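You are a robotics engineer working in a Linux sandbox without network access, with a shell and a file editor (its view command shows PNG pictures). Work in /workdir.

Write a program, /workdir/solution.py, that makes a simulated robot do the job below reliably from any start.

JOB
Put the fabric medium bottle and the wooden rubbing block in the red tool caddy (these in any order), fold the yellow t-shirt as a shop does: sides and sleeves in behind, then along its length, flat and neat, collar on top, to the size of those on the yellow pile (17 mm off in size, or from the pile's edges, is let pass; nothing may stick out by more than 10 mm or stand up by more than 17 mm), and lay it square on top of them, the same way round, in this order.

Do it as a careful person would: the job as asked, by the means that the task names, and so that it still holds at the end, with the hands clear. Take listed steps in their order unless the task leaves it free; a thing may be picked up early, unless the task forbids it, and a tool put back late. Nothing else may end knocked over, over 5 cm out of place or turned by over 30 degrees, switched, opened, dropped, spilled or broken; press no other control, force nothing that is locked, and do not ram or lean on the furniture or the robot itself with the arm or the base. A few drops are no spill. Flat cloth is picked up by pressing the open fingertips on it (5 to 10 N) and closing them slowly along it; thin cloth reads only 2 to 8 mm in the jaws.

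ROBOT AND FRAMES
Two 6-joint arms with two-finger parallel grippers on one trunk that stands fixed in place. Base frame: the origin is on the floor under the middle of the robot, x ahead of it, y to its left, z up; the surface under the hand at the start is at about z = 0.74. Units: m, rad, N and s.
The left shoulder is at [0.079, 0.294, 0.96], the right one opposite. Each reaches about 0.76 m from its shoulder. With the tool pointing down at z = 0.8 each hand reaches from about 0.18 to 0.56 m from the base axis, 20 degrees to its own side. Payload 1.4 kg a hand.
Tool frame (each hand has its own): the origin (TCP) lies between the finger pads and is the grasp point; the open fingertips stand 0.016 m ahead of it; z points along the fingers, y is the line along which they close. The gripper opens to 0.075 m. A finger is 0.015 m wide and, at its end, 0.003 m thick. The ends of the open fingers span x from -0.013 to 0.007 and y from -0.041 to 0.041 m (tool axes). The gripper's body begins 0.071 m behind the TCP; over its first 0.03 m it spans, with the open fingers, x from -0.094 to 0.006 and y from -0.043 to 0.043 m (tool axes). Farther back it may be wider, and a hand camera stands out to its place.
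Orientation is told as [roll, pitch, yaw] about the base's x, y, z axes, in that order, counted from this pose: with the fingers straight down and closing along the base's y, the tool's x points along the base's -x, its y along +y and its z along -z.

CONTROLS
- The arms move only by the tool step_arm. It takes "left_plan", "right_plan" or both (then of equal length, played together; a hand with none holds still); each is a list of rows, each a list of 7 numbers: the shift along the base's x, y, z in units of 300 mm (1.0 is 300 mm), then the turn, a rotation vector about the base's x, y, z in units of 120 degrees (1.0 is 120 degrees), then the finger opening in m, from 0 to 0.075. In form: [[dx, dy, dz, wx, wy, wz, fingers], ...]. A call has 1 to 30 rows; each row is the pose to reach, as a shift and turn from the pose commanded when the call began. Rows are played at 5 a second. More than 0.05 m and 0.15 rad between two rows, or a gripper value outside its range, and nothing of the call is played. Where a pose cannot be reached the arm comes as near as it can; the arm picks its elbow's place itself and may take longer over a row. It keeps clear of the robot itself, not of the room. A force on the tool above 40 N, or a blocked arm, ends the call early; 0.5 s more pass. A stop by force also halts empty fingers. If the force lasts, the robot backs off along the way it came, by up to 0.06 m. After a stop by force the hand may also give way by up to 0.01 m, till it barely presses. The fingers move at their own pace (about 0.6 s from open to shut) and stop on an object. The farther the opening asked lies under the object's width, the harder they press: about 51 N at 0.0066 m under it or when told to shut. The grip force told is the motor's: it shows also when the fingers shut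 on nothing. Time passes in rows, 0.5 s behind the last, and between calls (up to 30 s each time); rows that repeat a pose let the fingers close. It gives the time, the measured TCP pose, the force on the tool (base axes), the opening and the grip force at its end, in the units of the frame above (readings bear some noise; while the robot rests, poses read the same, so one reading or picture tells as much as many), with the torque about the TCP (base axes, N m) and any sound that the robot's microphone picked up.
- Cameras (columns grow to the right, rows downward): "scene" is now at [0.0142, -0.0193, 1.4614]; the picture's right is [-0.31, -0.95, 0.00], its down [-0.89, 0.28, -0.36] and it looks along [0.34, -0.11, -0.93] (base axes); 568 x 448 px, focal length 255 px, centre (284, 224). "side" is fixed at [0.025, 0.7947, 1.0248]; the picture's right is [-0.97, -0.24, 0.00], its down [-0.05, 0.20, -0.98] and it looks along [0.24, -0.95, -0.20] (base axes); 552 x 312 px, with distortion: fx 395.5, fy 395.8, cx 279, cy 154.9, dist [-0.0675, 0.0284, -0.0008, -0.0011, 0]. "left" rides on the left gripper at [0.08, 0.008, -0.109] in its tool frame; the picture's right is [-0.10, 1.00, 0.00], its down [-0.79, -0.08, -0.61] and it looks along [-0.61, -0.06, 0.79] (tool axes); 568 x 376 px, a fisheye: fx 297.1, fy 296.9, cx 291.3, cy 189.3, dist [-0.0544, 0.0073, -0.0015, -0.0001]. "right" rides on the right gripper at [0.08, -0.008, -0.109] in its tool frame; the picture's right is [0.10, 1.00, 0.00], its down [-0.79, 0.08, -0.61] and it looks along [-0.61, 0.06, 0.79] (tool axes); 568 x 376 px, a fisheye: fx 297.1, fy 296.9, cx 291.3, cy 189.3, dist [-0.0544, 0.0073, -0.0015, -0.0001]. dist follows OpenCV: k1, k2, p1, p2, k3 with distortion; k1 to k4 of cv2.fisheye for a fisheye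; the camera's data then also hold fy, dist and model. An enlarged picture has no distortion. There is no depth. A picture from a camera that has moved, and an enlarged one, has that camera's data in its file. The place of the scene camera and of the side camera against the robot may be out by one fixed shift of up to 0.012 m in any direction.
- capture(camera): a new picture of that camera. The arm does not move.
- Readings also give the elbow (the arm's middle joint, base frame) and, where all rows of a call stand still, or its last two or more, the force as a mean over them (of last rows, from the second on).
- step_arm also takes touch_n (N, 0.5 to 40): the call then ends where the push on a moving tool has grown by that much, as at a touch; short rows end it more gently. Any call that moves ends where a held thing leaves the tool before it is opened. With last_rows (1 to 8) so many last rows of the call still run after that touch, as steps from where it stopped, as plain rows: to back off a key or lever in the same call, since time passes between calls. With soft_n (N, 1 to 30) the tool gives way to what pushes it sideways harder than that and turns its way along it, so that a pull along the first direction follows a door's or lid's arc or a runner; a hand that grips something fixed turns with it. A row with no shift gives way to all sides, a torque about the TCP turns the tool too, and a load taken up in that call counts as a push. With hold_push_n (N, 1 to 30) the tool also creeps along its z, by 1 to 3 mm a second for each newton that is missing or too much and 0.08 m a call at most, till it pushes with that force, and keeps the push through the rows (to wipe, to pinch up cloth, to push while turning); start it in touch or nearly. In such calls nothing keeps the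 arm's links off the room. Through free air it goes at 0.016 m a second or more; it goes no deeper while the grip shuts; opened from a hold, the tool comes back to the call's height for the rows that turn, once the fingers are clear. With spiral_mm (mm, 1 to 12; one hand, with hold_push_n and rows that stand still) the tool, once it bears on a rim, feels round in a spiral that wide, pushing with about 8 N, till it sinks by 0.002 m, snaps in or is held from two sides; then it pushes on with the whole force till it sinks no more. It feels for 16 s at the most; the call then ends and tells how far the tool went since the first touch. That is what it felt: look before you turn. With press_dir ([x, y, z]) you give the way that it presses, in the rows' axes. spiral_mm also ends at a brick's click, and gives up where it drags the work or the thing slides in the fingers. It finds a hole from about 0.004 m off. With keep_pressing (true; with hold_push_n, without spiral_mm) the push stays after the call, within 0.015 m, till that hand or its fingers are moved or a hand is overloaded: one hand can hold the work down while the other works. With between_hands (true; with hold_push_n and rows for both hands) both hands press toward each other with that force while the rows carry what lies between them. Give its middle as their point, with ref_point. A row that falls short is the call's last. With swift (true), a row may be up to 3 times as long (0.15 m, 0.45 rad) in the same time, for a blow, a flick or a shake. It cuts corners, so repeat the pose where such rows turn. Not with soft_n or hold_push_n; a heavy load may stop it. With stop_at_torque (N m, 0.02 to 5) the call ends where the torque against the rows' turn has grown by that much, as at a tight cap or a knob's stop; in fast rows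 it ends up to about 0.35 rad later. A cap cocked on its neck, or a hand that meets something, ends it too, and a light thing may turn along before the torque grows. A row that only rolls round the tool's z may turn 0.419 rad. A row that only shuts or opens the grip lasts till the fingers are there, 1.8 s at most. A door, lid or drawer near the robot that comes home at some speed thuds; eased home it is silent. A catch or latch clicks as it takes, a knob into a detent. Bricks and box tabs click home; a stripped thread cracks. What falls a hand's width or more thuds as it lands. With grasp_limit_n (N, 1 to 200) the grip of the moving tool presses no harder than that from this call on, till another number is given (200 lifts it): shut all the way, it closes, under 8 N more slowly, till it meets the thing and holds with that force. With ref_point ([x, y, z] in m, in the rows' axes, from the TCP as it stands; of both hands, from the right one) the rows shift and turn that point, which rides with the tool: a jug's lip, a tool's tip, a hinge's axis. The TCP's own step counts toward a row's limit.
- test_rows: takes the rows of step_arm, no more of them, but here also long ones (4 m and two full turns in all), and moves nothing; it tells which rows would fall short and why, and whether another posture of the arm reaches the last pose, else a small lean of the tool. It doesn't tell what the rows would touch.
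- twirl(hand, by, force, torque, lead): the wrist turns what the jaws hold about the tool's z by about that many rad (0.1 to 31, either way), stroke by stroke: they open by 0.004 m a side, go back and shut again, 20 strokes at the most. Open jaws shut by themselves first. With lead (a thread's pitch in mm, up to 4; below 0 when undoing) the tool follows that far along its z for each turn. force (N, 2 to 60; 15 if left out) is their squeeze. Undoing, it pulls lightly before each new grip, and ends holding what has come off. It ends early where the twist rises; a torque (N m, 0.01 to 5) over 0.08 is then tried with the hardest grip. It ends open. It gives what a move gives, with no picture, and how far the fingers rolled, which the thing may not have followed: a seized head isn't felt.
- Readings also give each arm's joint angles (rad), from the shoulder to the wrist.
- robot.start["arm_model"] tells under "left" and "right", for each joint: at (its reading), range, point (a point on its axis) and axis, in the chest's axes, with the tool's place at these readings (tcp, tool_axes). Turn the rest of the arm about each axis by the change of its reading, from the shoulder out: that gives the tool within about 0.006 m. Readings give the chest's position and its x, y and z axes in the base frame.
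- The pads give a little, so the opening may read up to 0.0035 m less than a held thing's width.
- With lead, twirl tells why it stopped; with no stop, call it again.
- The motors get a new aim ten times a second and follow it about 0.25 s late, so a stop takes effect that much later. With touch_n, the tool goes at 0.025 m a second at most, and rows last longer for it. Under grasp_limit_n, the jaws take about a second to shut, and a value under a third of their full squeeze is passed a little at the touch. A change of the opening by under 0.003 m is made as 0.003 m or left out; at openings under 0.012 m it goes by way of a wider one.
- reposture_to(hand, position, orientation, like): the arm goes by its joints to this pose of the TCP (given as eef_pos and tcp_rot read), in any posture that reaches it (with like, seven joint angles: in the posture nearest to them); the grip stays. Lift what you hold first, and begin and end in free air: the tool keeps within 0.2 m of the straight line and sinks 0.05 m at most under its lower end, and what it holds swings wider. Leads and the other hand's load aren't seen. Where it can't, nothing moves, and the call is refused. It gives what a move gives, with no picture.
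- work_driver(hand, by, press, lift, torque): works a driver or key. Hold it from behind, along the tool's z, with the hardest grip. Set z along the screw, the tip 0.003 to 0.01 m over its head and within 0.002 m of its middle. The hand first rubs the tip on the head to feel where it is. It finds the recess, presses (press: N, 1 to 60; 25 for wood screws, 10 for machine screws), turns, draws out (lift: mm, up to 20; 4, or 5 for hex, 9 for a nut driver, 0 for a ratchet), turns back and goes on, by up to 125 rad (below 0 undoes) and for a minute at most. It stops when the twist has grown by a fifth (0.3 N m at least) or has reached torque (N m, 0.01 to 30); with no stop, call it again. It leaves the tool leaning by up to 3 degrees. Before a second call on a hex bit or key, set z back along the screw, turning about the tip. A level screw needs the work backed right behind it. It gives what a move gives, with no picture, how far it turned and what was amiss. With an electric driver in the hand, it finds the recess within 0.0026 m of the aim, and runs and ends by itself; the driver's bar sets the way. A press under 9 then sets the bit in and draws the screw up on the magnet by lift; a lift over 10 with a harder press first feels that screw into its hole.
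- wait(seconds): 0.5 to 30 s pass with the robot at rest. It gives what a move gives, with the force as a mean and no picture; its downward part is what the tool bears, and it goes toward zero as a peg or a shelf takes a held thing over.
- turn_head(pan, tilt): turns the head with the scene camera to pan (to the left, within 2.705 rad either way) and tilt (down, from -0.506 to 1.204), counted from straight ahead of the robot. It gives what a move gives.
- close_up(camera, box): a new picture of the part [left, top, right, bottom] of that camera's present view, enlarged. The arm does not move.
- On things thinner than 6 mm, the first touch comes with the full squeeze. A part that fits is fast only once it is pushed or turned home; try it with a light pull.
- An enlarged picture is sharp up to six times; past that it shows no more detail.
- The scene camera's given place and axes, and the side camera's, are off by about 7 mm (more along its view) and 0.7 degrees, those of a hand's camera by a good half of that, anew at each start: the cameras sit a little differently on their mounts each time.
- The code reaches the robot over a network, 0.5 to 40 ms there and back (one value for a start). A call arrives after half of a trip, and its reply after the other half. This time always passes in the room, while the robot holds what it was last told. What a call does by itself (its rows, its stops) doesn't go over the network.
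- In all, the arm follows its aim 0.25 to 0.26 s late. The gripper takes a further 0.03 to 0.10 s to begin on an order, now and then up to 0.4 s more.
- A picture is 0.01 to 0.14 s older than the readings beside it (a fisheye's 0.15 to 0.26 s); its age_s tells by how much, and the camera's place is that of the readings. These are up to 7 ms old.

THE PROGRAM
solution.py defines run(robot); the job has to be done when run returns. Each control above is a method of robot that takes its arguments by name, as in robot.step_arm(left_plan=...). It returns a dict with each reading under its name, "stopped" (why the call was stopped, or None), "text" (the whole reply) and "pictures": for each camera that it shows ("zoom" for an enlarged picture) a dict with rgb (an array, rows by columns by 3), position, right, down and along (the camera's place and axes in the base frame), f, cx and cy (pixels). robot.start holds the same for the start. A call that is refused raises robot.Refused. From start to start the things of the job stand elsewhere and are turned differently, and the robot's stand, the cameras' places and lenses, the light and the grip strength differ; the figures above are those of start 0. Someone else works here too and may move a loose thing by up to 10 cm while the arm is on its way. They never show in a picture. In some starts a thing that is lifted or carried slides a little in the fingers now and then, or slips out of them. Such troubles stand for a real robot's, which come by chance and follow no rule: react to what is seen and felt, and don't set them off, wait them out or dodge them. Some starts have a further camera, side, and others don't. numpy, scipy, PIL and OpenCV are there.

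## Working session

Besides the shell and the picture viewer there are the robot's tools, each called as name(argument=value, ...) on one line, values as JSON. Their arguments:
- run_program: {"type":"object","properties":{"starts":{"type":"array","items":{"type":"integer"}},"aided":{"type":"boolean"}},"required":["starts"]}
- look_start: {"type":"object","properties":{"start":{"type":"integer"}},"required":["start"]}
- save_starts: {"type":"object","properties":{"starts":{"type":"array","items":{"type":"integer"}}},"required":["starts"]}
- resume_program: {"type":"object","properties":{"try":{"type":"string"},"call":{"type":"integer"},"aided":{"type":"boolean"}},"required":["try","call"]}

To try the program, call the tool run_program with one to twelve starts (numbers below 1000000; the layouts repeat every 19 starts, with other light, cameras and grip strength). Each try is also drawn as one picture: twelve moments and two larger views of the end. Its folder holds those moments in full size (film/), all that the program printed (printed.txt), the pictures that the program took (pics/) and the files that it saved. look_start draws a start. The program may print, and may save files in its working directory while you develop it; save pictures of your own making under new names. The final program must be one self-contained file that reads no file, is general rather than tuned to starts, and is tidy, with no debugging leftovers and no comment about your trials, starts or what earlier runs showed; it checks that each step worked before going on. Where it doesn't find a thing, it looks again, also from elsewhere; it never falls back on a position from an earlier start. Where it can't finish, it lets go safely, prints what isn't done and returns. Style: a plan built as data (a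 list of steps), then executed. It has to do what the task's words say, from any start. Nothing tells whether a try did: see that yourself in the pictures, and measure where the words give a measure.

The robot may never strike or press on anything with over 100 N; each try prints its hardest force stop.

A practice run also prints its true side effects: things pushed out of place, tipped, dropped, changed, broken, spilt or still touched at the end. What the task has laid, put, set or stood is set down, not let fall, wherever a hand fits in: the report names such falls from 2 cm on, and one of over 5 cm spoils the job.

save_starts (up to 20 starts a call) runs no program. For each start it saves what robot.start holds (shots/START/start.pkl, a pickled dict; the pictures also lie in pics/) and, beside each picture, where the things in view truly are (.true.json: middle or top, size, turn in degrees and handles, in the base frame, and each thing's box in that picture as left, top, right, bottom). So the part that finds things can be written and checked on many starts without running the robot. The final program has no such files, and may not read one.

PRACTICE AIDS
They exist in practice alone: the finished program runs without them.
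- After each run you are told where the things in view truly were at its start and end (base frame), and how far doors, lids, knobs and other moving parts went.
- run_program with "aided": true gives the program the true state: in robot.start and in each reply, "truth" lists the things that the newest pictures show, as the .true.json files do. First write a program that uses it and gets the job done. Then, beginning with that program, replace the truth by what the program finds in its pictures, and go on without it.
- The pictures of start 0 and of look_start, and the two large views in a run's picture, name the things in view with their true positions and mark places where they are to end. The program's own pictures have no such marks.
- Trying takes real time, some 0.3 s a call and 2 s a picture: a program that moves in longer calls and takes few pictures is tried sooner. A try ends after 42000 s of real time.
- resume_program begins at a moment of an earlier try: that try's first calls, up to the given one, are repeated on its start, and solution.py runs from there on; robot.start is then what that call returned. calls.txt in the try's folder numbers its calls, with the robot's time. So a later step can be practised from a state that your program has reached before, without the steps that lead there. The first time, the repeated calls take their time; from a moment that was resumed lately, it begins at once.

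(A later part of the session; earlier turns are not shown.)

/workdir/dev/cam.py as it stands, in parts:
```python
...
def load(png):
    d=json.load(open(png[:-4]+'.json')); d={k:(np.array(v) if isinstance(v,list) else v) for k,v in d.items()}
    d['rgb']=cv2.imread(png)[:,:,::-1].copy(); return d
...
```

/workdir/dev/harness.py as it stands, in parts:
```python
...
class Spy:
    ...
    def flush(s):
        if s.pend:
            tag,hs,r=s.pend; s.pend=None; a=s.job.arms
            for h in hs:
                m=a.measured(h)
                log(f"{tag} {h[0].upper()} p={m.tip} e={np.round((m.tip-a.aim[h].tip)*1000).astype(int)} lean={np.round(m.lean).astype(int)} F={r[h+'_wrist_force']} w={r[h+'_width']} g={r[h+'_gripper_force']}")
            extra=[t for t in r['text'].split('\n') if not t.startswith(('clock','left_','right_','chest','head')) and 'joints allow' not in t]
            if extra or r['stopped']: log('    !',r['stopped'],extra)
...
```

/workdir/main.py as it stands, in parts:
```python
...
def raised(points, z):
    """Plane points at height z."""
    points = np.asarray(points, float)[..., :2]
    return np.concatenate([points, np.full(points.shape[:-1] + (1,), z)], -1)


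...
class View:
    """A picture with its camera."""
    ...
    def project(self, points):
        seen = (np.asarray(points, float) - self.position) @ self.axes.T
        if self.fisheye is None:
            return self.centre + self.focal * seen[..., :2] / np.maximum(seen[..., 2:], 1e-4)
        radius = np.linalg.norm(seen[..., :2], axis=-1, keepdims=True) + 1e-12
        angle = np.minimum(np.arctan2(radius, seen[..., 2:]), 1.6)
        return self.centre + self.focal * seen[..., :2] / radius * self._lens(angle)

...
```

```bash
cd /workdir && cat > dev/lg.sh <<'E'
#!/bin/sh
# lg.sh RUN START FROMSTEP [TOSTEP]
awk -v a=$3 -v b=${4:-99} '/^=====/{k=$2} k>=a&&k<=b' /workdir/runs/$1_start$2/log.txt | grep -v "^saved\|^  File\|^    [a-z^]\|Traceback\|TRUTH.*pile0" | sed -e 's/rt=[0-9]* //' -e 's/array//g' -e 's/t=None //' -e "s/ {'camera.*//" -e 's/\[".*//' -e 's/  */ /g' | cut -c1-${W:-150}
E
chmod +x dev/lg.sh; dev/lg.sh 014 10 3; tail -3 runs/014_start10/log.txt | cut -c1-100
```

```text
===== 3 fold the left side and sleeve in behind
#44 look<locate close_up
 > register (([ 0.0002, 0.0005, 0. , -0. , -0. , -0.0008]), 1484)
#45 t=59.6 move<pinch n=14 L p=[ 0.2667 -0.1036 0.7969] e=[ 7 -2 -1] lean=[ 0 -2 -1] F=[-3.1, 5.1, -0.2] w=0.0447 g=0.0
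#46 sight<pinch capture
 > register (([ 0.0064, 0.0039, 0.0002, 0.0342, -0.0161, 0.0194]), 1162)
#47 t=60.6 pinch<fold_left_side n=2 L p=[ 0.2597 -0.0972 0.7549] e=[0 4 3] lean=[ 0 -4 1] F=[-0.4, 0.3, 2.4] w=0.0447 g=0.0
#48 t=61.3 settle<pinch n=1 L p=[ 0.26 -0.1039 0.7507] e=[1 2 2] lean=[ 0 -3 0] F=[-3.4, 8.1, 1.0] w=0.0447 g=0.0
#49 t=63.0 press<pinch n=6 L p=[ 0.2601 -0.1044 0.7487] e=[1 1 6] lean=[ 0 -4 0] F=[-1.3, 4.2, 9.2] w=0.0444 g=0.0
#50 t=64.8 grip<pinch n=1 L p=[ 0.2586 -0.1087 0.7479] e=[ 0 -3 6] lean=[ 0 -4 -1] F=[-3.5, 7.1, 8.7] w=0.003 g=56.9
#51 t=66.1 move<carry_cloth n=4 L p=[ 0.2555 -0.1057 0.752 ] e=[-3 3 2] lean=[ 2 -8 -24] F=[1.7, -1.8, 3.8] w=0.003 g=57.0
#52 look<locate close_up
 > register (([ 0.0085, -0.0071, 0. , -0. , -0. , 0.0092]), 616)
#53 t=69.6 move<pinch n=14 R p=[ 0.63 -0.0976 0.8006] e=[6 1 3] lean=[ 0 33 0] F=[-9.1, -3.4, 0.3] w=0.045 g=0.1
#54 sight<pinch capture
 > register (([-0.0125, -0.0124, -0.0073, -0.0584, 0.0537, -0.0076]), 628)
#55 t=70.8 pinch<fold_left_side n=2 R p=[ 0.6378 -0.0982 0.7878] e=[0 0 0] lean=[ 0 35 1] F=[-4.3, -2.0, 16.4] w=0.0447 g=0.1
 ! None ['right hand out of reach, approached as far as the arm can: row 2 (row 2: the arm is stretched; short by 0.016 m and 0.017 rad)']
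#56 t=71.5 settle<pinch n=1 R p=[ 0.6225 -0.1026 0.776 ] e=[-3 -4 0] lean=[ 0 33 0] F=[-4.6, -2.9, 22.5] w=0.0447 g=0.0
#57 t=72.2 settle<pinch n=1 R p=[ 0.6055 -0.1063 0.7417] e=[-22 -11 -22] lean=[ 0 29 -2] F=[-9.3, -4.9, 3.3] w=0.045 g=0.1
#58 t=73.9 press<pinch n=6 R p=[ 0.6063 -0.1059 0.7414] e=[-21 -11 6] lean=[ 0 29 -1] F=[3.1, 1.4, 7.5] w=0.0447 g=0.2
#59 t=75.5 grip<pinch n=1 R p=[ 0.6107 -0.1016 0.7404] e=[-17 -6 6] lean=[ 0 30 0] F=[7.9, 4.3, 8.3] w=0.0021 g=56.6
#60 t=76.7 pinch<fold_left_side n=1 R p=[ 0.6097 -0.1026 0.7437] e=[-18 -7 -1] lean=[ 0 30 -1] F=[9.7, 4.7, 0.7] w=0.0513 g=0.2
#61 t=77.6 move<pinch n=2 R p=[ 0.6071 -0.1033 0.795 ] e=[-17 -4 -3] lean=[ 0 30 -1] F=[10.7, 4.2, -0.6] w=0.0513 g=0.0
#62 sight<pinch capture
 > register (([-0.0036, -0.0078, -0.0023, -0.0348, 0.0486, -0.0206]), 642)
#63 t=80.3 pinch<fold_left_side n=2 R p=[ 0.5806 -0.1219 0.747 ] e=[0 0 0] lean=[ 0 23 -4] F=[8.9, 4.0, -2.1] w=0.0513 g=0.0
 ! stopped in row 2 (right hand): the force on the tool passed its limit at 40 N (the readings are from after the stop); the commanded pose is now the
#64 t=81.5 settle<pinch n=1 R p=[ 0.5802 -0.121 0.738 ] e=[0 0 0] lean=[-1 22 -4] F=[8.7, 3.7, 2.2] w=0.0513 g=0.1
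 ! stopped in row 1 (right hand): the force on the tool passed its limit at 108 N (the readings are from after the stop); the commanded pose is now th
#65 t=82.4 settle<pinch n=1 R p=[ 0.5851 -0.1183 0.7449] e=[0 0 0] lean=[-1 24 -3] F=[0.9, 1.1, 1.6] w=0.0513 g=0.1
 ! stopped in row 1 (right hand): the force on the tool passed its limit at 54 N (the readings are from after the stop); the commanded pose is now the
#66 t=83.8 press<pinch n=6 R p=[ 0.5883 -0.1176 0.7426] e=[0 0 6] lean=[-1 24 -3] F=[-5.8, -2.5, 4.0] w=0.0513 g=0.1
 ! stopped in row 2 (right hand): the force on the tool passed its limit at 40 N (the readings are from after the stop); the commanded pose is now the
#67 t=84.3 grip<pinch n=1 R p=[ 0.5817 -0.1188 0.7341] e=[0 0 6] lean=[-1 23 -3] F=[10.0, 4.6, -3.4] w=0.0192 g=5.5
 ! stopped in row 1 (right hand): the force on the tool passed its limit at 41 N (the readings are from after the stop); the commanded pose is now the
#68 t=89.1 move<carry_cloth n=20 L p=[ 0.2517 -0.0098 0.7594] e=[ 0 -6 6] lean=[ 1 -9 -7] F=[0.6, 0.3, 2.5] w=0.0027 g=57.5
#68 t=89.1 move<carry_cloth n=20 R p=[ 0.5862 -0.0171 0.7652] e=[ 1 -2 12] lean=[ 0 33 5] F=[-6.9, -3.8, 1.5] w=0.003 g=56.5
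 ! None ['the left forearm leant on something, up to 10 N', 'stops so far: 5, the hardest at 108 N']
#69 t=89.8 settle<turn_under n=1 L p=[ 0.2506 -0.0014 0.7536] e=[-1 -4 7] lean=[ 1 -9 -7] F=[-0.4, -1.6, 4.5] w=0.0027 g=57.0
#69 t=89.8 settle<turn_under n=1 R p=[ 0.5862 -0.0133 0.754 ] e=[ 1 0 13] lean=[ 0 33 6] F=[-7.6, -4.8, 2.9] w=0.003 g=57.5
 ! None ['stops so far: 5, the hardest at 108 N']
#70 t=92.2 let_go<turn_under n=1 R p=[ 0.6015 -0.002 0.7556] e=[0 0 0] lean=[-1 37 6] F=[7.5, 3.5, -2.5] w=0.024 g=0.0
 ! stopped in row 1 (right hand): the force on the tool passed its limit at 40 N (the readings are from after the stop); the commanded pose is now the
#71 t=96.5 move<let_go n=18 R p=[ 0.4213 -0.421 1.2864] e=[ 1 -1 6] lean=[-15 81 1] F=[2.4, 0.1, 2.6] w=0.045 g=0.0
 ! None ['stops so far: 6, the hardest at 108 N']
#72 t=97.3 turn_under<fold_left_side n=1 L p=[ 0.2531 -0.0082 0.7545] e=[ 1 -11 8] lean=[ 1 -9 -3] F=[-2.4, 4.8, 2.2] w=0.0027 g=57.1
 ! None ['stops so far: 6, the hardest at 108 N']
#73 t=98.5 let_go<turn_under n=1 L p=[0.2488 0.0073 0.7524] e=[-3 -3 6] lean=[ 1 -10 -1] F=[4.1, -5.1, -2.7] w=0.0237 g=0.0
 ! None ['stops so far: 6, the hardest at 108 N']
#74 t=102.1 move<let_go n=15 L p=[0.3731 0.4172 1.1191] e=[-7 -3 -1] lean=[17 57 -1] F=[-2.3, 0.0, -4.8] w=0.0447 g=0.1
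 ! None ['stops so far: 6, the hardest at 108 N']
offsets {'left': ([0.0103, 0.0062, 0.0019]), 'right': ([-0.0246, -0.022 , -0.0152])}
TRUTH (last seen) yellow t-shirt {'centre': [0.466, -0.098, 0.745], 'corners': [[0.234, 0.017, 0.746], [0.244, -0.236, 0.742], [0.593, -0.31, 0.744], 
TRUTH (last seen) pile {'centre': [0.368, -0.542, 0.771], 'yaw': -95.0, 'tilt': 0}
===== 4 fold the right side and sleeve in behind
#75 look<shirt_points close_up
 > side_line (Frame(origin=([0.2355, 0.0111]), angle=np.float64(0.700360402710591)), np.float64(0.0019932173861729394))
 > ends_of (np.float64(0.0007374631018832745), np.float64(0.41882846839520327))
#76 t=106.2 move<pinch n=16 L p=[ 0.2615 -0.1786 0.8049] e=[ 3 -4 7] lean=[ 7 -6 -7] F=[-6.0, 11.3, -0.6] w=0.0447 g=0.0
 ! None ['stops so far: 6, the hardest at 108 N']
#77 sight<pinch capture
 > register (([-0.0022, 0.0023, -0.0064, -0.0091, -0.0085, 0.0106]), 746)
#78 t=107.2 pinch<fold_right_side n=2 L p=[ 0.2577 -0.1803 0.7603] e=[-1 -6 8] lean=[ 8 -7 -5] F=[-5.7, 10.9, 1.5] w=0.0447 g=0.0
 ! None ['stops so far: 6, the hardest at 108 N']
#79 t=108.0 settle<pinch n=1 L p=[ 0.2546 -0.1689 0.7482] e=[-5 0 5] lean=[ 8 -8 -3] F=[-0.4, 0.6, -0.8] w=0.0447 g=0.0
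 ! None ['stops so far: 6, the hardest at 108 N']
#80 t=108.7 settle<pinch n=1 L p=[ 0.2626 -0.1834 0.7556] e=[-1 -9 8] lean=[ 8 -7 -5] F=[-4.6, 9.0, 1.8] w=0.0447 g=0.1
 ! None ['stops so far: 6, the hardest at 108 N']
#81 t=110.4 press<pinch n=6 L p=[ 0.2576 -0.1776 0.7438] e=[-6 -3 6] lean=[ 8 -8 -3] F=[2.5, -2.3, 8.1] w=0.0447 g=0.0
 ! None ['stops so far: 6, the hardest at 108 N']
#82 t=116.0 grip<pinch n=1 L p=[ 0.2562 -0.1766 0.7432] e=[-7 -2 6] lean=[ 8 -9 -3] F=[-3.4, 6.6, 7.5] w=0.0036 g=19.2
 ! None ['stops so far: 6, the hardest at 108 N']
#83 t=117.1 move<carry_cloth n=3 L p=[ 0.2498 -0.1731 0.7481] e=[-6 4 -2] lean=[ 9 -11 -23] F=[2.8, -3.4, 2.7] w=0.0036 g=18.9
 ! None ['stops so far: 6, the hardest at 108 N']
#84 t=120.3 move<pinch n=13 R p=[ 0.634 -0.1699 0.8071] e=[9 0 9] lean=[ 1 34 0] F=[-7.9, -2.5, -0.2] w=0.045 g=0.1
 ! None ['stops so far: 6, the hardest at 108 N']
#85 sight<pinch capture
 > register (([ 0.0069, -0.0025, -0.0018, -0.0423, -0.0089, 0.0146]), 434)
#86 t=121.3 pinch<fold_right_side n=2 R p=[ 0.6224 -0.1722 0.7545] e=[-2 -2 2] lean=[ 1 29 -1] F=[-11.7, -3.8, 2.0] w=0.045 g=0.2
 ! None ['stops so far: 6, the hardest at 108 N']
#87 t=122.1 settle<pinch n=1 R p=[ 0.6303 -0.1675 0.753 ] e=[4 1 4] lean=[ 1 30 0] F=[-13.2, -4.7, 0.7] w=0.045 g=0.1
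 ! None ['stops so far: 6, the hardest at 108 N']
#88 t=122.9 settle<pinch n=1 R p=[ 0.6172 -0.1724 0.7443] e=[-4 -2 -4] lean=[ 1 28 -1] F=[13.2, 3.6, -2.2] w=0.045 g=0.0
 ! None ['stops so far: 6, the hardest at 108 N']
#89 t=124.6 press<pinch n=6 R p=[ 0.6222 -0.1706 0.7373] e=[1 0 6] lean=[ 1 30 0] F=[5.2, 1.7, 7.7] w=0.0447 g=0.0
 ! None ['stops so far: 6, the hardest at 108 N']
#90 t=126.6 grip<pinch n=1 R p=[ 0.6264 -0.1685 0.7363] e=[5 2 6] lean=[ 1 30 0] F=[-12.3, -3.4, 7.0] w=0.0027 g=57.3
 ! None ['stops so far: 6, the hardest at 108 N']
#91 t=132.9 move<carry_cloth n=27 L p=[ 0.2486 -0.1565 0.7519] e=[ 0 0 -1] lean=[ 7 -13 -24] F=[-3.3, 6.3, 3.3] w=0.0036 g=18.6
#91 t=132.9 move<carry_cloth n=27 R p=[ 0.6259 -0.1502 0.7478] e=[-4 2 -5] lean=[-1 30 1] F=[7.2, 3.7, -0.2] w=0.0027 g=57.2
 ! None ['stops so far: 6, the hardest at 108 N']
#92 t=133.6 settle<turn_under n=1 L p=[ 0.2492 -0.158 0.7529] e=[ 1 -1 -1] lean=[ 7 -13 -24] F=[-3.8, 6.8, 3.0] w=0.0036 g=18.8
#92 t=133.6 settle<turn_under n=1 R p=[ 0.6271 -0.1514 0.7505] e=[-3 3 -8] lean=[ 0 30 1] F=[-0.5, -0.4, -2.2] w=0.0027 g=57.2
 ! None ['stops so far: 6, the hardest at 108 N']
#93 t=134.8 let_go<turn_under n=1 R p=[ 0.628 -0.1621 0.751 ] e=[-2 0 -7] lean=[ 0 31 0] F=[14.3, 3.9, -3.2] w=0.0237 g=0.1
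 ! None ['stops so far: 6, the hardest at 108 N']
#94 t=138.6 move<let_go n=16 R p=[ 0.4227 -0.4217 1.2808] e=[ 3 -2 1] lean=[-16 81 1] F=[0.2, 1.3, -4.0] w=0.0447 g=0.1
 ! None ['stops so far: 6, the hardest at 108 N']
#95 t=139.7 turn_under<fold_right_side n=3 L p=[ 0.2519 -0.1735 0.7549] e=[ 3 -17 1] lean=[ 6 -11 -8] F=[-2.6, 6.3, 1.4] w=0.0036 g=19.0
 ! None ['stops so far: 6, the hardest at 108 N']
#96 t=141.0 let_go<turn_under n=1 L p=[ 0.2482 -0.1705 0.7547] e=[ 0 -6 1] lean=[ 7 -11 -4] F=[1.5, -0.9, 1.4] w=0.0237 g=0.0
 ! None ['stops so far: 6, the hardest at 108 N']
#97 t=145.1 move<let_go n=18 L p=[0.373 0.4191 1.1112] e=[-7 -1 -9] lean=[17 57 -2] F=[-1.9, -0.8, -3.5] w=0.0447 g=0.1
 ! None ['stops so far: 6, the hardest at 108 N']
offsets {'left': ([ 0.008 , 0.0085, -0.0045]), 'right': ([-0.0178, -0.0245, -0.017 ])}
TRUTH (last seen) yellow t-shirt {'centre': [0.459, -0.078, 0.747], 'corners': [[0.226, 0.004, 0.743], [0.241, -0.19, 0.749], [0.655, -0.148, 0.753], 
TRUTH (last seen) pile {'centre': [0.368, -0.542, 0.771], 'yaw': -95.0, 'tilt': 0}
===== 5 draw the pile within reach of both hands
#98 look<shirt_points close_up
 > side_line (Frame(origin=([0.2356, 0.0004]), angle=np.float64(2.128621168712519)), np.float64(0.002998576685922638))
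 > side_line (Frame(origin=([ 0.238 , -0.1924]), angle=np.float64(6.015726042104849)), np.float64(0.002633717504065009))
 > measure_strip (Frame(origin=([ 0.6649, -0.0655]), angle=np.float64(4.072173605408684)), np.float64(0.1774541641488467))
#99 look<see_pile close_up
 > find_print Frame(origin=([ 0.3095, -0.5236]), angle=-8.403233702667308)
#100 t=148.7 move<fetch_pile n=13 R p=[ 0.362 -0.5467 0.7889] e=[-2 1 1] lean=[-39 0 0] F=[-0.9, 0.5, 2.6] w=0.0597 g=0.0
 ! None ['stops so far: 6, the hardest at 108 N']
#101 t=150.4 press<fetch_pile n=6 R p=[ 0.3639 -0.5476 0.7729] e=[0 0 6] lean=[-39 0 0] F=[-3.9, 2.4, 1.4] w=0.0597 g=0.0
 ! None ['stops so far: 6, the hardest at 108 N']
#102 t=154.2 fetch_pile n=16 R p=[ 0.3529 -0.3216 0.7408] e=[-7 -7 6] lean=[-38 0 -2] F=[1.8, -3.5, 5.8] w=0.0594 g=0.1
 ! None ['stops so far: 6, the hardest at 108 N']
#103 t=157.5 move<park n=14 R p=[ 0.4183 -0.4221 1.2793] e=[-2 -2 -1] lean=[-16 79 0] F=[-1.9, 2.1, -3.9] w=0.0447 g=0.0
 ! None ['stops so far: 6, the hardest at 108 N']
#104 look<see_pile close_up
 > find_print Frame(origin=([ 0.3014, -0.3337]), angle=-5.3939157775944295)
#105 t=160.8 move<fetch_pile n=13 R p=[ 0.353 -0.3556 0.7944] e=[-4 -1 6] lean=[-10 0 0] F=[-1.2, -0.1, 2.6] w=0.0597 g=0.0
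 ! None ['stops so far: 6, the hardest at 108 N']
#106 t=161.6 settle<fetch_pile n=1 R p=[ 0.3591 -0.3553 0.7871] e=[-1 -1 6] lean=[-10 0 0] F=[-5.3, -0.1, 1.7] w=0.0597 g=0.0
 ! None ['stops so far: 6, the hardest at 108 N']
#107 t=163.3 press<fetch_pile n=6 R p=[ 0.3608 -0.355 0.7745] e=[ 1 -1 6] lean=[-10 1 0] F=[-0.5, -1.1, 2.6] w=0.0597 g=0.1
 ! None ['stops so far: 6, the hardest at 108 N']
#108 t=164.4 fetch_pile n=3 R p=[ 0.3631 -0.31 0.7674] e=[-1 -1 6] lean=[-10 0 0] F=[-4.9, -0.5, 1.6] w=0.0597 g=0.1
 ! None ['stops so far: 6, the hardest at 108 N']
#109 t=167.6 move<park n=13 R p=[ 0.4189 -0.4196 1.2788] e=[-1 0 -1] lean=[-16 79 1] F=[-3.5, 2.5, -5.1] w=0.0447 g=0.1
 ! None ['stops so far: 6, the hardest at 108 N']
#110 look<see_pile close_up
 > find_print Frame(origin=([ 0.3013, -0.3336]), angle=-5.485200355660879)
#111 t=170.8 move<fetch_pile n=13 R p=[ 0.3526 -0.3548 0.7959] e=[-4 0 8] lean=[-10 0 0] F=[-0.2, 0.0, 0.9] w=0.0597 g=0.1
 ! None ['stops so far: 6, the hardest at 108 N']
#112 t=171.6 settle<fetch_pile n=1 R p=[ 0.3584 -0.3553 0.786 ] e=[-2 0 6] lean=[-10 0 0] F=[-6.3, 0.0, 1.4] w=0.0597 g=0.1
 ! None ['stops so far: 6, the hardest at 108 N']
#113 t=173.3 press<fetch_pile n=6 R p=[ 0.3606 -0.3553 0.7742] e=[0 0 6] lean=[-10 0 0] F=[-0.5, 0.1, 2.9] w=0.0597 g=0.0
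 ! None ['stops so far: 6, the hardest at 108 N']
#114 t=174.4 fetch_pile n=3 R p=[ 0.3626 -0.3108 0.7671] e=[-1 0 6] lean=[-10 0 0] F=[-2.7, -0.5, 2.0] w=0.0597 g=0.0
 ! None ['stops so far: 6, the hardest at 108 N']
#115 t=177.6 move<park n=13 R p=[ 0.4176 -0.4191 1.2788] e=[-2 1 -1] lean=[-15 79 1] F=[-2.3, 1.8, -3.8] w=0.0447 g=0.0
 ! None ['stops so far: 6, the hardest at 108 N']
#116 look<see_pile close_up
 > find_print Frame(origin=([ 0.3014, -0.3336]), angle=-5.28033552314389)
#117 t=180.9 move<fetch_pile n=13 R p=[ 0.3521 -0.3554 0.7952] e=[-5 -1 7] lean=[-10 -1 0] F=[-0.9, -1.0, 1.6] w=0.0597 g=0.1
 ! None ['stops so far: 6, the hardest at 108 N']
#118 t=181.6 settle<fetch_pile n=1 R p=[ 0.3593 -0.3549 0.7862] e=[-2 -1 5] lean=[-10 0 0] F=[-5.7, 0.0, 0.1] w=0.0597 g=0.1
 ! None ['stops so far: 6, the hardest at 108 N']
#119 t=182.3 settle<fetch_pile n=1 R p=[ 0.3577 -0.3546 0.7863] e=[-1 -1 4] lean=[-10 0 0] F=[6.3, -1.8, -2.0] w=0.0597 g=0.2
 ! None ['stops so far: 6, the hardest at 108 N']
#120 t=184.1 press<fetch_pile n=6 R p=[ 0.3585 -0.3549 0.776 ] e=[ 0 -1 6] lean=[-10 0 0] F=[-0.3, -0.9, 3.3] w=0.0597 g=0.1
 ! None ['stops so far: 6, the hardest at 108 N']
#121 t=185.2 fetch_pile n=3 R p=[ 0.3608 -0.3102 0.7685] e=[-1 -1 6] lean=[-10 0 0] F=[-5.7, -0.9, 1.8] w=0.0597 g=0.0
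 ! None ['stops so far: 6, the hardest at 108 N']
#122 t=188.3 move<park n=13 R p=[ 0.4177 -0.4193 1.2793] e=[-2 1 -1] lean=[-15 79 1] F=[-2.5, 1.7, -4.9] w=0.0447 g=0.1
 ! None ['stops so far: 6, the hardest at 108 N']
 ~~~~~~^^^^^^^^^^^
main.Trouble: the pile does not come within reach of both hands

#123 t=189.3 grip n=1 L p=[0.376 0.417 1.1152] e=[-4 -3 -5] lean=[15 58 -1] F=[-1.7, -1.1, -3.7] w=0.0297 g=0.2
#123 t=189.3 grip n=1 R p=[ 0.4197 -0.4187 1.2815] e=[0 1 2] lean=[-15 80 1] F=[-2.9, 1.7, -5.2] w=0.0297 g=0.0
 ! None ['stops so far: 6, the hardest at 108 N']
#124 t=191.2 move<park n=4 L p=[0.3768 0.417 1.1158] e=[-3 -3 -4] lean=[15 58 -2] F=[2.2, 0.8, 3.9] w=0.0447 g=0.0
#124 t=191.2 move<park n=4 R p=[ 0.4192 -0.4199 1.2822] e=[-1 0 2] lean=[-15 79 0] F=[3.2, -0.6, 5.6] w=0.0447 g=0.0
 ! None ['stops so far: 6, the hardest at 108 N']
#125 look close_up
TRUTH yellow t-shirt {'centre': [0.459, -0.078, 0.747], 'corners': [[0.226, 0.004, 0.743], [0.241, -0.19, 0.749], [0.655, -0.148, 0.753], [0.649, 0.01
TRUTH pile {'centre': [0.365, -0.36, 0.761], 'yaw': -98.0, 'tilt': 7}
TRUTH  yellow t-shirt {'centre': [0.459, -0.078, 0.747], 'corners': [[0.226, 0.004, 0.743], [0.241, 
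TRUTH  pile {'centre': [0.365, -0.36, 0.761], 'yaw': -98.0, 'tilt': 7}
TRUTH  pile0 {'centre': [0.379, -0.539, 0.75], 'yaw': -97.0, 'tilt': 0}
```

View /workdir/runs/014_start10/film.png

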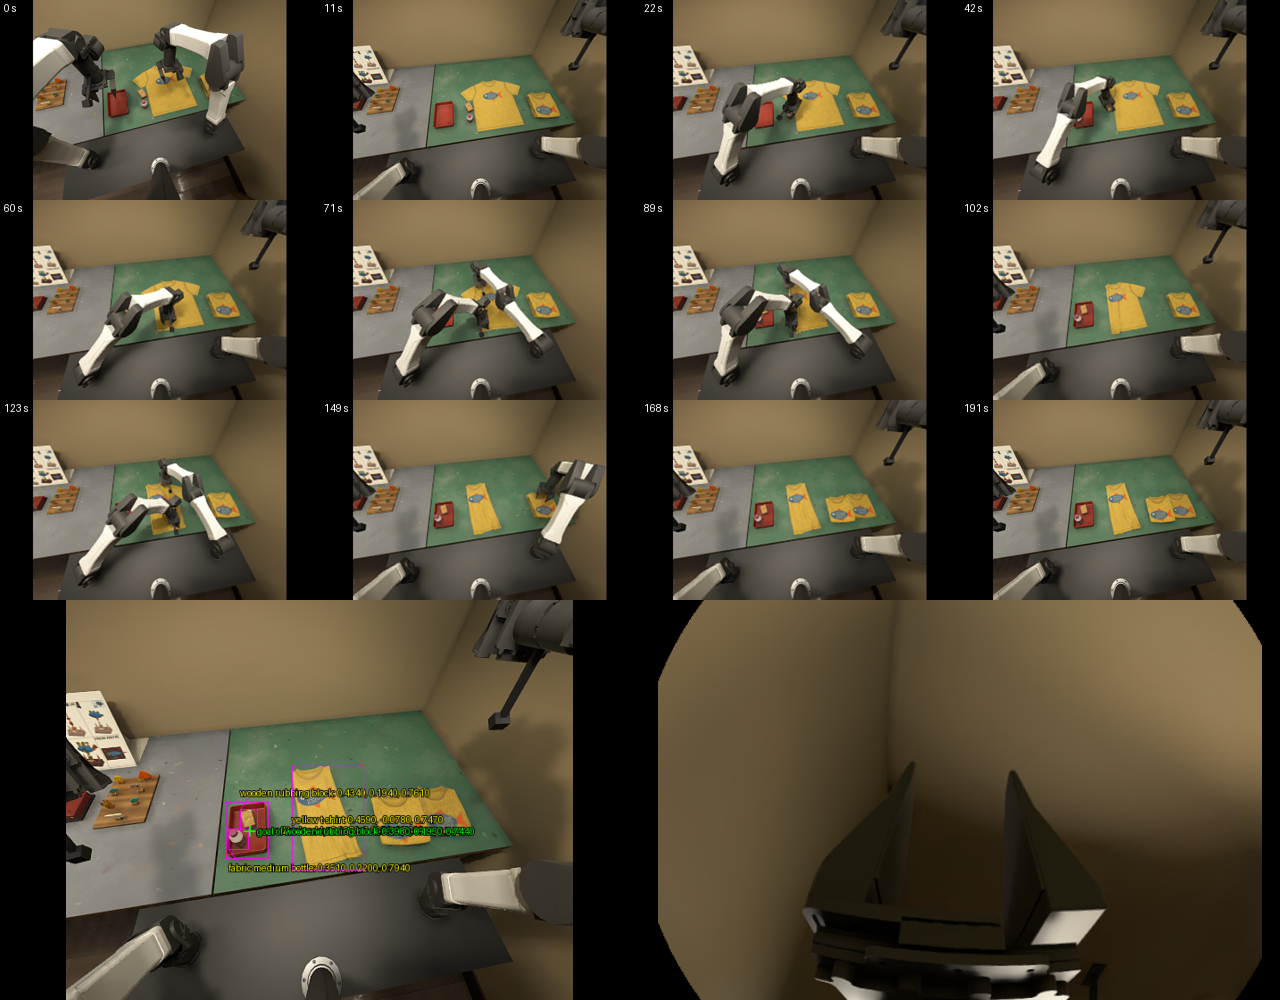

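```bash
cd /workdir && sed -i "s/and 'joints allow' not in t\]/and 'joints allow' not in t and not t.startswith('stops so far')]/" dev/harness.py && sed -i 's/grep -v "^saved/grep -v "None ..stops so far\\|^saved/' dev/lg.sh && python3 -c "
from PIL import Image
im=Image.new('RGB',(1280,1200))
for i,s in enumerate((18,4)):
    f=Image.open(f'runs/014_start{s}/film.png'); im.paste(f.crop((0,0,1280,600)),(0,600*i))
im.save('dev/t.png')
"; ls runs/014_start4/film runs/014_start4/pics | head -100 | tr '\n' ' '
```

```text
runs/014_start4/film: 00_0s.png 01_11s.png 02_22s.png 03_44s.png 04_62s.png 05_79s.png 06_91s.png 07_110s.png 08_135s.png 09_159s.png 10_178s.png 11_210s.png  runs/014_start4/pics: 000_left.json 000_left.png 000_right.json 000_right.png 000_scene.json 000_scene.png 000_side.json 000_side.png 003_scene.json 003_scene.png 004_zoom.json 004_zoom.png 006_left.json 006_left.png 007_right.json 007_right.png 010_scene.json 010_scene.png 011_zoom.json 011_zoom.png 012_zoom.json 012_zoom.png 014_left.json 014_left.png 024_left.json 024_left.png 032_zoom.json 032_zoom.png 033_zoom.json 033_zoom.png 036_left.json 036_left.png 042_zoom.json 042_zoom.png 044_left.json 044_left.png 051_zoom.json 051_zoom.png 054_left.json 054_left.png 061_left.json 061_left.png 070_zoom.json 070_zoom.png 071_zoom.json 071_zoom.png 074_left.json 074_left.png 083_left.json 083_left.png 091_zoom.json 091_zoom.png 094_right.json 094_right.png 111_zoom.json 111_zoom.png 114_left.json 114_left.png 121_right.json 121_right.png 137_zoom.json 137_zoom.png 138_zoom.json 138_zoom.png 147_zoom.json 147_zoom.png 155_zoom.json 155_zoom.png 163_zoom.json 163_zoom.png 164_zoom.json 164_zoom.png 165_zoom.json 165_zoom.png 167_left.json 167_left.png 168_right.json 168_right.png 170_left.json 170_left.png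 171_right.json 171_right.png 181_zoom.json 181_zoom.png 
```

View /workdir/dev/t.png

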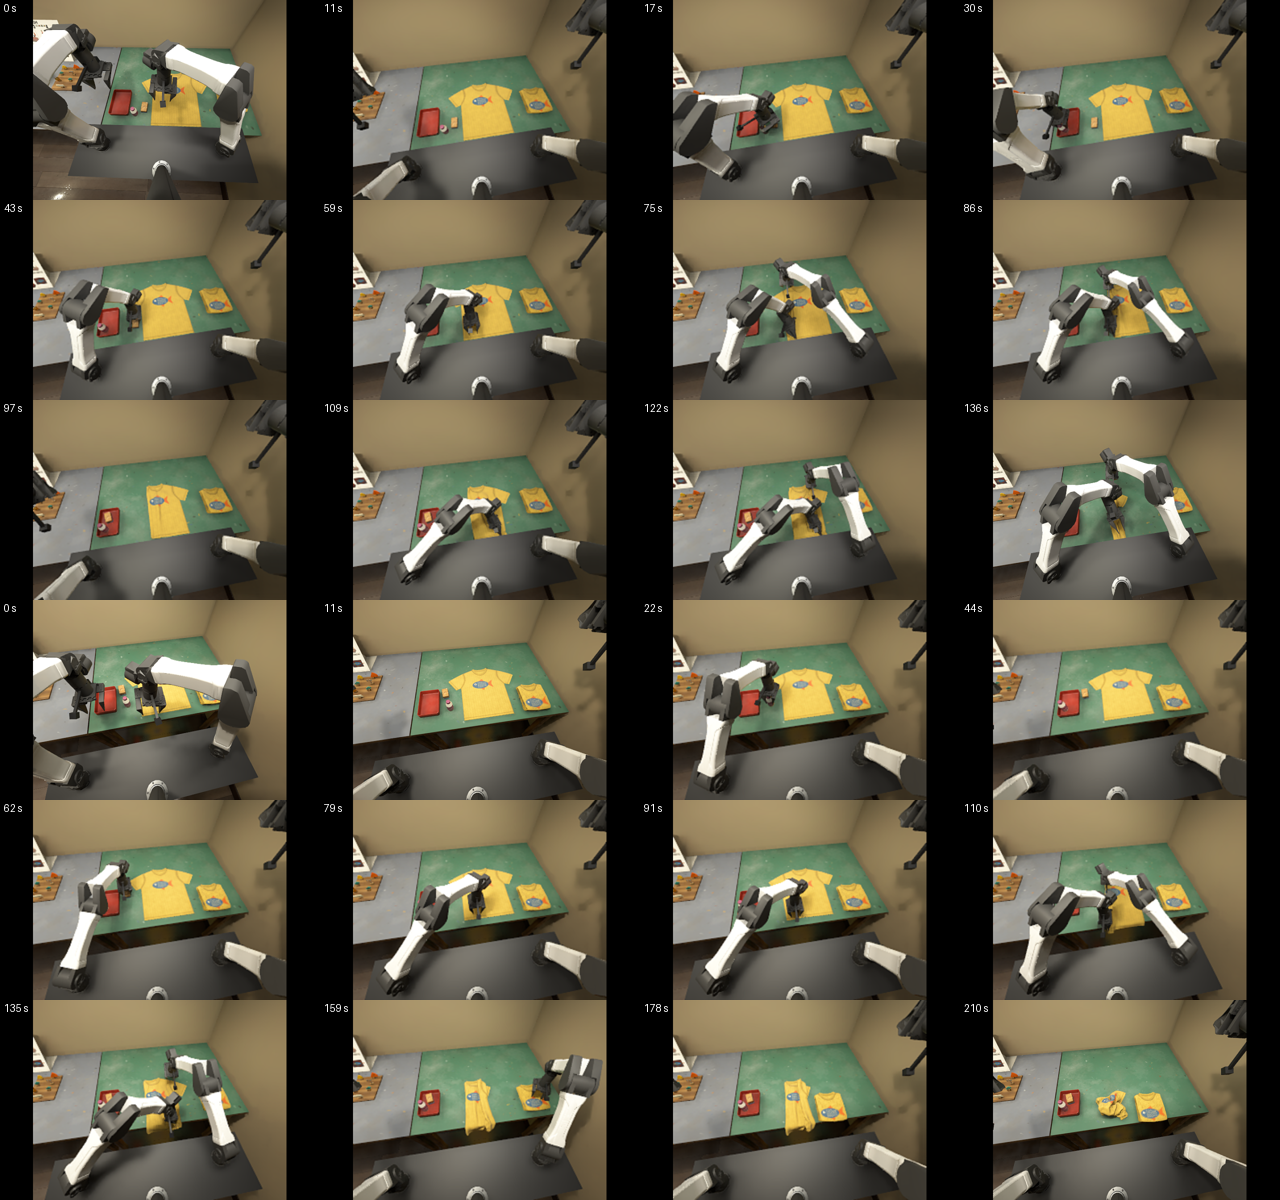

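```bash
cd /workdir && cat dev/cam.py | head -60; cat > dev/zo.py <<'E'
"""zo.py RUN starts(comma) from_index [max]: ortho views of zoom pictures"""
import sys,glob,json; sys.path.insert(0,'/workdir/dev'); sys.path.insert(0,'/workdir')
from cam import load
from main import *
run=sys.argv[1]; starts=sys.argv[2].split(','); first=int(sys.argv[3]); mx=int(sys.argv[4]) if len(sys.argv)>4 else 4
box=eval(sys.argv[5]) if len(sys.argv)>5 else (.14,.76,-.48,.14); cell=float(sys.argv[6]) if len(sys.argv)>6 else .0016
rows=[]
for s in starts:
    fs=[f for f in sorted(glob.glob(f'/workdir/runs/{run}_start{s}/pics/*_zoom.png')) if int(f.split('/')[-1][:3])>=first]
    row=[]
    for f in fs:
        p=load(f); v=View(p)
        g=np.stack(np.meshgrid(np.arange(box[1],box[0],-cell),np.arange(box[3],box[2],-cell),indexing='ij'),-1)
        px=(v.project(raised(g,.745))-.5).astype(np.float32)
        im=cv2.remap(np.ascontiguousarray(p['rgb']),px[...,0],px[...,1],cv2.INTER_AREA)
        if (im.sum(2)>0).mean()<.55 and len(sys.argv)<=5: continue
        cv2.putText(im,f'{s}:'+f.split('/')[-1][:3],(3,14),0,.5,(255,255,255),1)
        row.append(im)
    row=row[:mx]; row+=[row[0]*0]*(mx-len(row)); rows.append(np.hstack(row))
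cv2.imwrite('/workdir/dev/t.png',np.vstack(rows)[...,::-1])
E
python3 dev/zo.py 014 10,18,4,7,2,17 58 4
```

```text
import numpy as np, cv2, json
def load(png):
    d=json.load(open(png[:-4]+'.json')); d={k:(np.array(v) if isinstance(v,list) else v) for k,v in d.items()}
    d['rgb']=cv2.imread(png)[:,:,::-1].copy(); return d
def project(c,P):
    Q=(np.asarray(P,float)-c['position'])@np.array([c['right'],c['down'],c['along']]).T
    x,y,z=Q[...,0],Q[...,1],Q[...,2]
    m=c.get('model')
    if m=='fisheye':
        r=np.hypot(x,y)+1e-12;t=np.arctan2(r,z);k=c['dist'];t2=t*t
        s=t*(1+t2*(k[0]+t2*(k[1]+t2*(k[2]+t2*k[3]))))/r; s=np.where(t<1.5,s,1e3/r);a,b=x*s,y*s
    else:
        z=np.maximum(z,1e-4);a,b=x/z,y/z
        if m=='radial':
            k=c['dist'];r2=a*a+b*b;g=1+k[0]*r2+k[1]*r2*r2
            a,b=a*g+2*k[2]*a*b+k[3]*(r2+2*a*a),b*g+k[2]*(r2+2*b*b)+2*k[3]*a*b
    return np.stack([c['cx']+c['f']*a,c['cy']+c.get('fy',c['f'])*b],-1)
def ortho(c,x0,x1,y0,y1,z=0.742,res=0.002):
    X,Y=np.meshgrid(np.arange(x1,x0,-res),np.arange(y1,y0,-res),indexing='ij')
    uv=project(c,np.stack([X,Y,np.full_like(X,z)],-1)).astype(np.float32)-0.5
    return cv2.remap(c['rgb'],uv[...,0],uv[...,1],cv2.INTER_LINEAR)
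def grid(im,x1,y1,res,step=0.1):
    im=im.copy()
    for x in np.arange(np.floor(x1/step)*step,x1-im.shape[0]*res,-step):
        r=int(round((x1-x)/res));im[r:r+1,::3]=255;cv2.putText(im,'%.2f'%x,(0,r-2),0,0.4,(255,255,255),1)
    for y in np.arange(np.floor(y1/step)*step,y1-im.shape[1]*res,-step):
        r=int(round((y1-y)/res));im[::3,r:r+1]=255;cv2.putText(im,'%.2f'%y,(r+2,10),0,0.4,(255,255,255),1)
    return im
```

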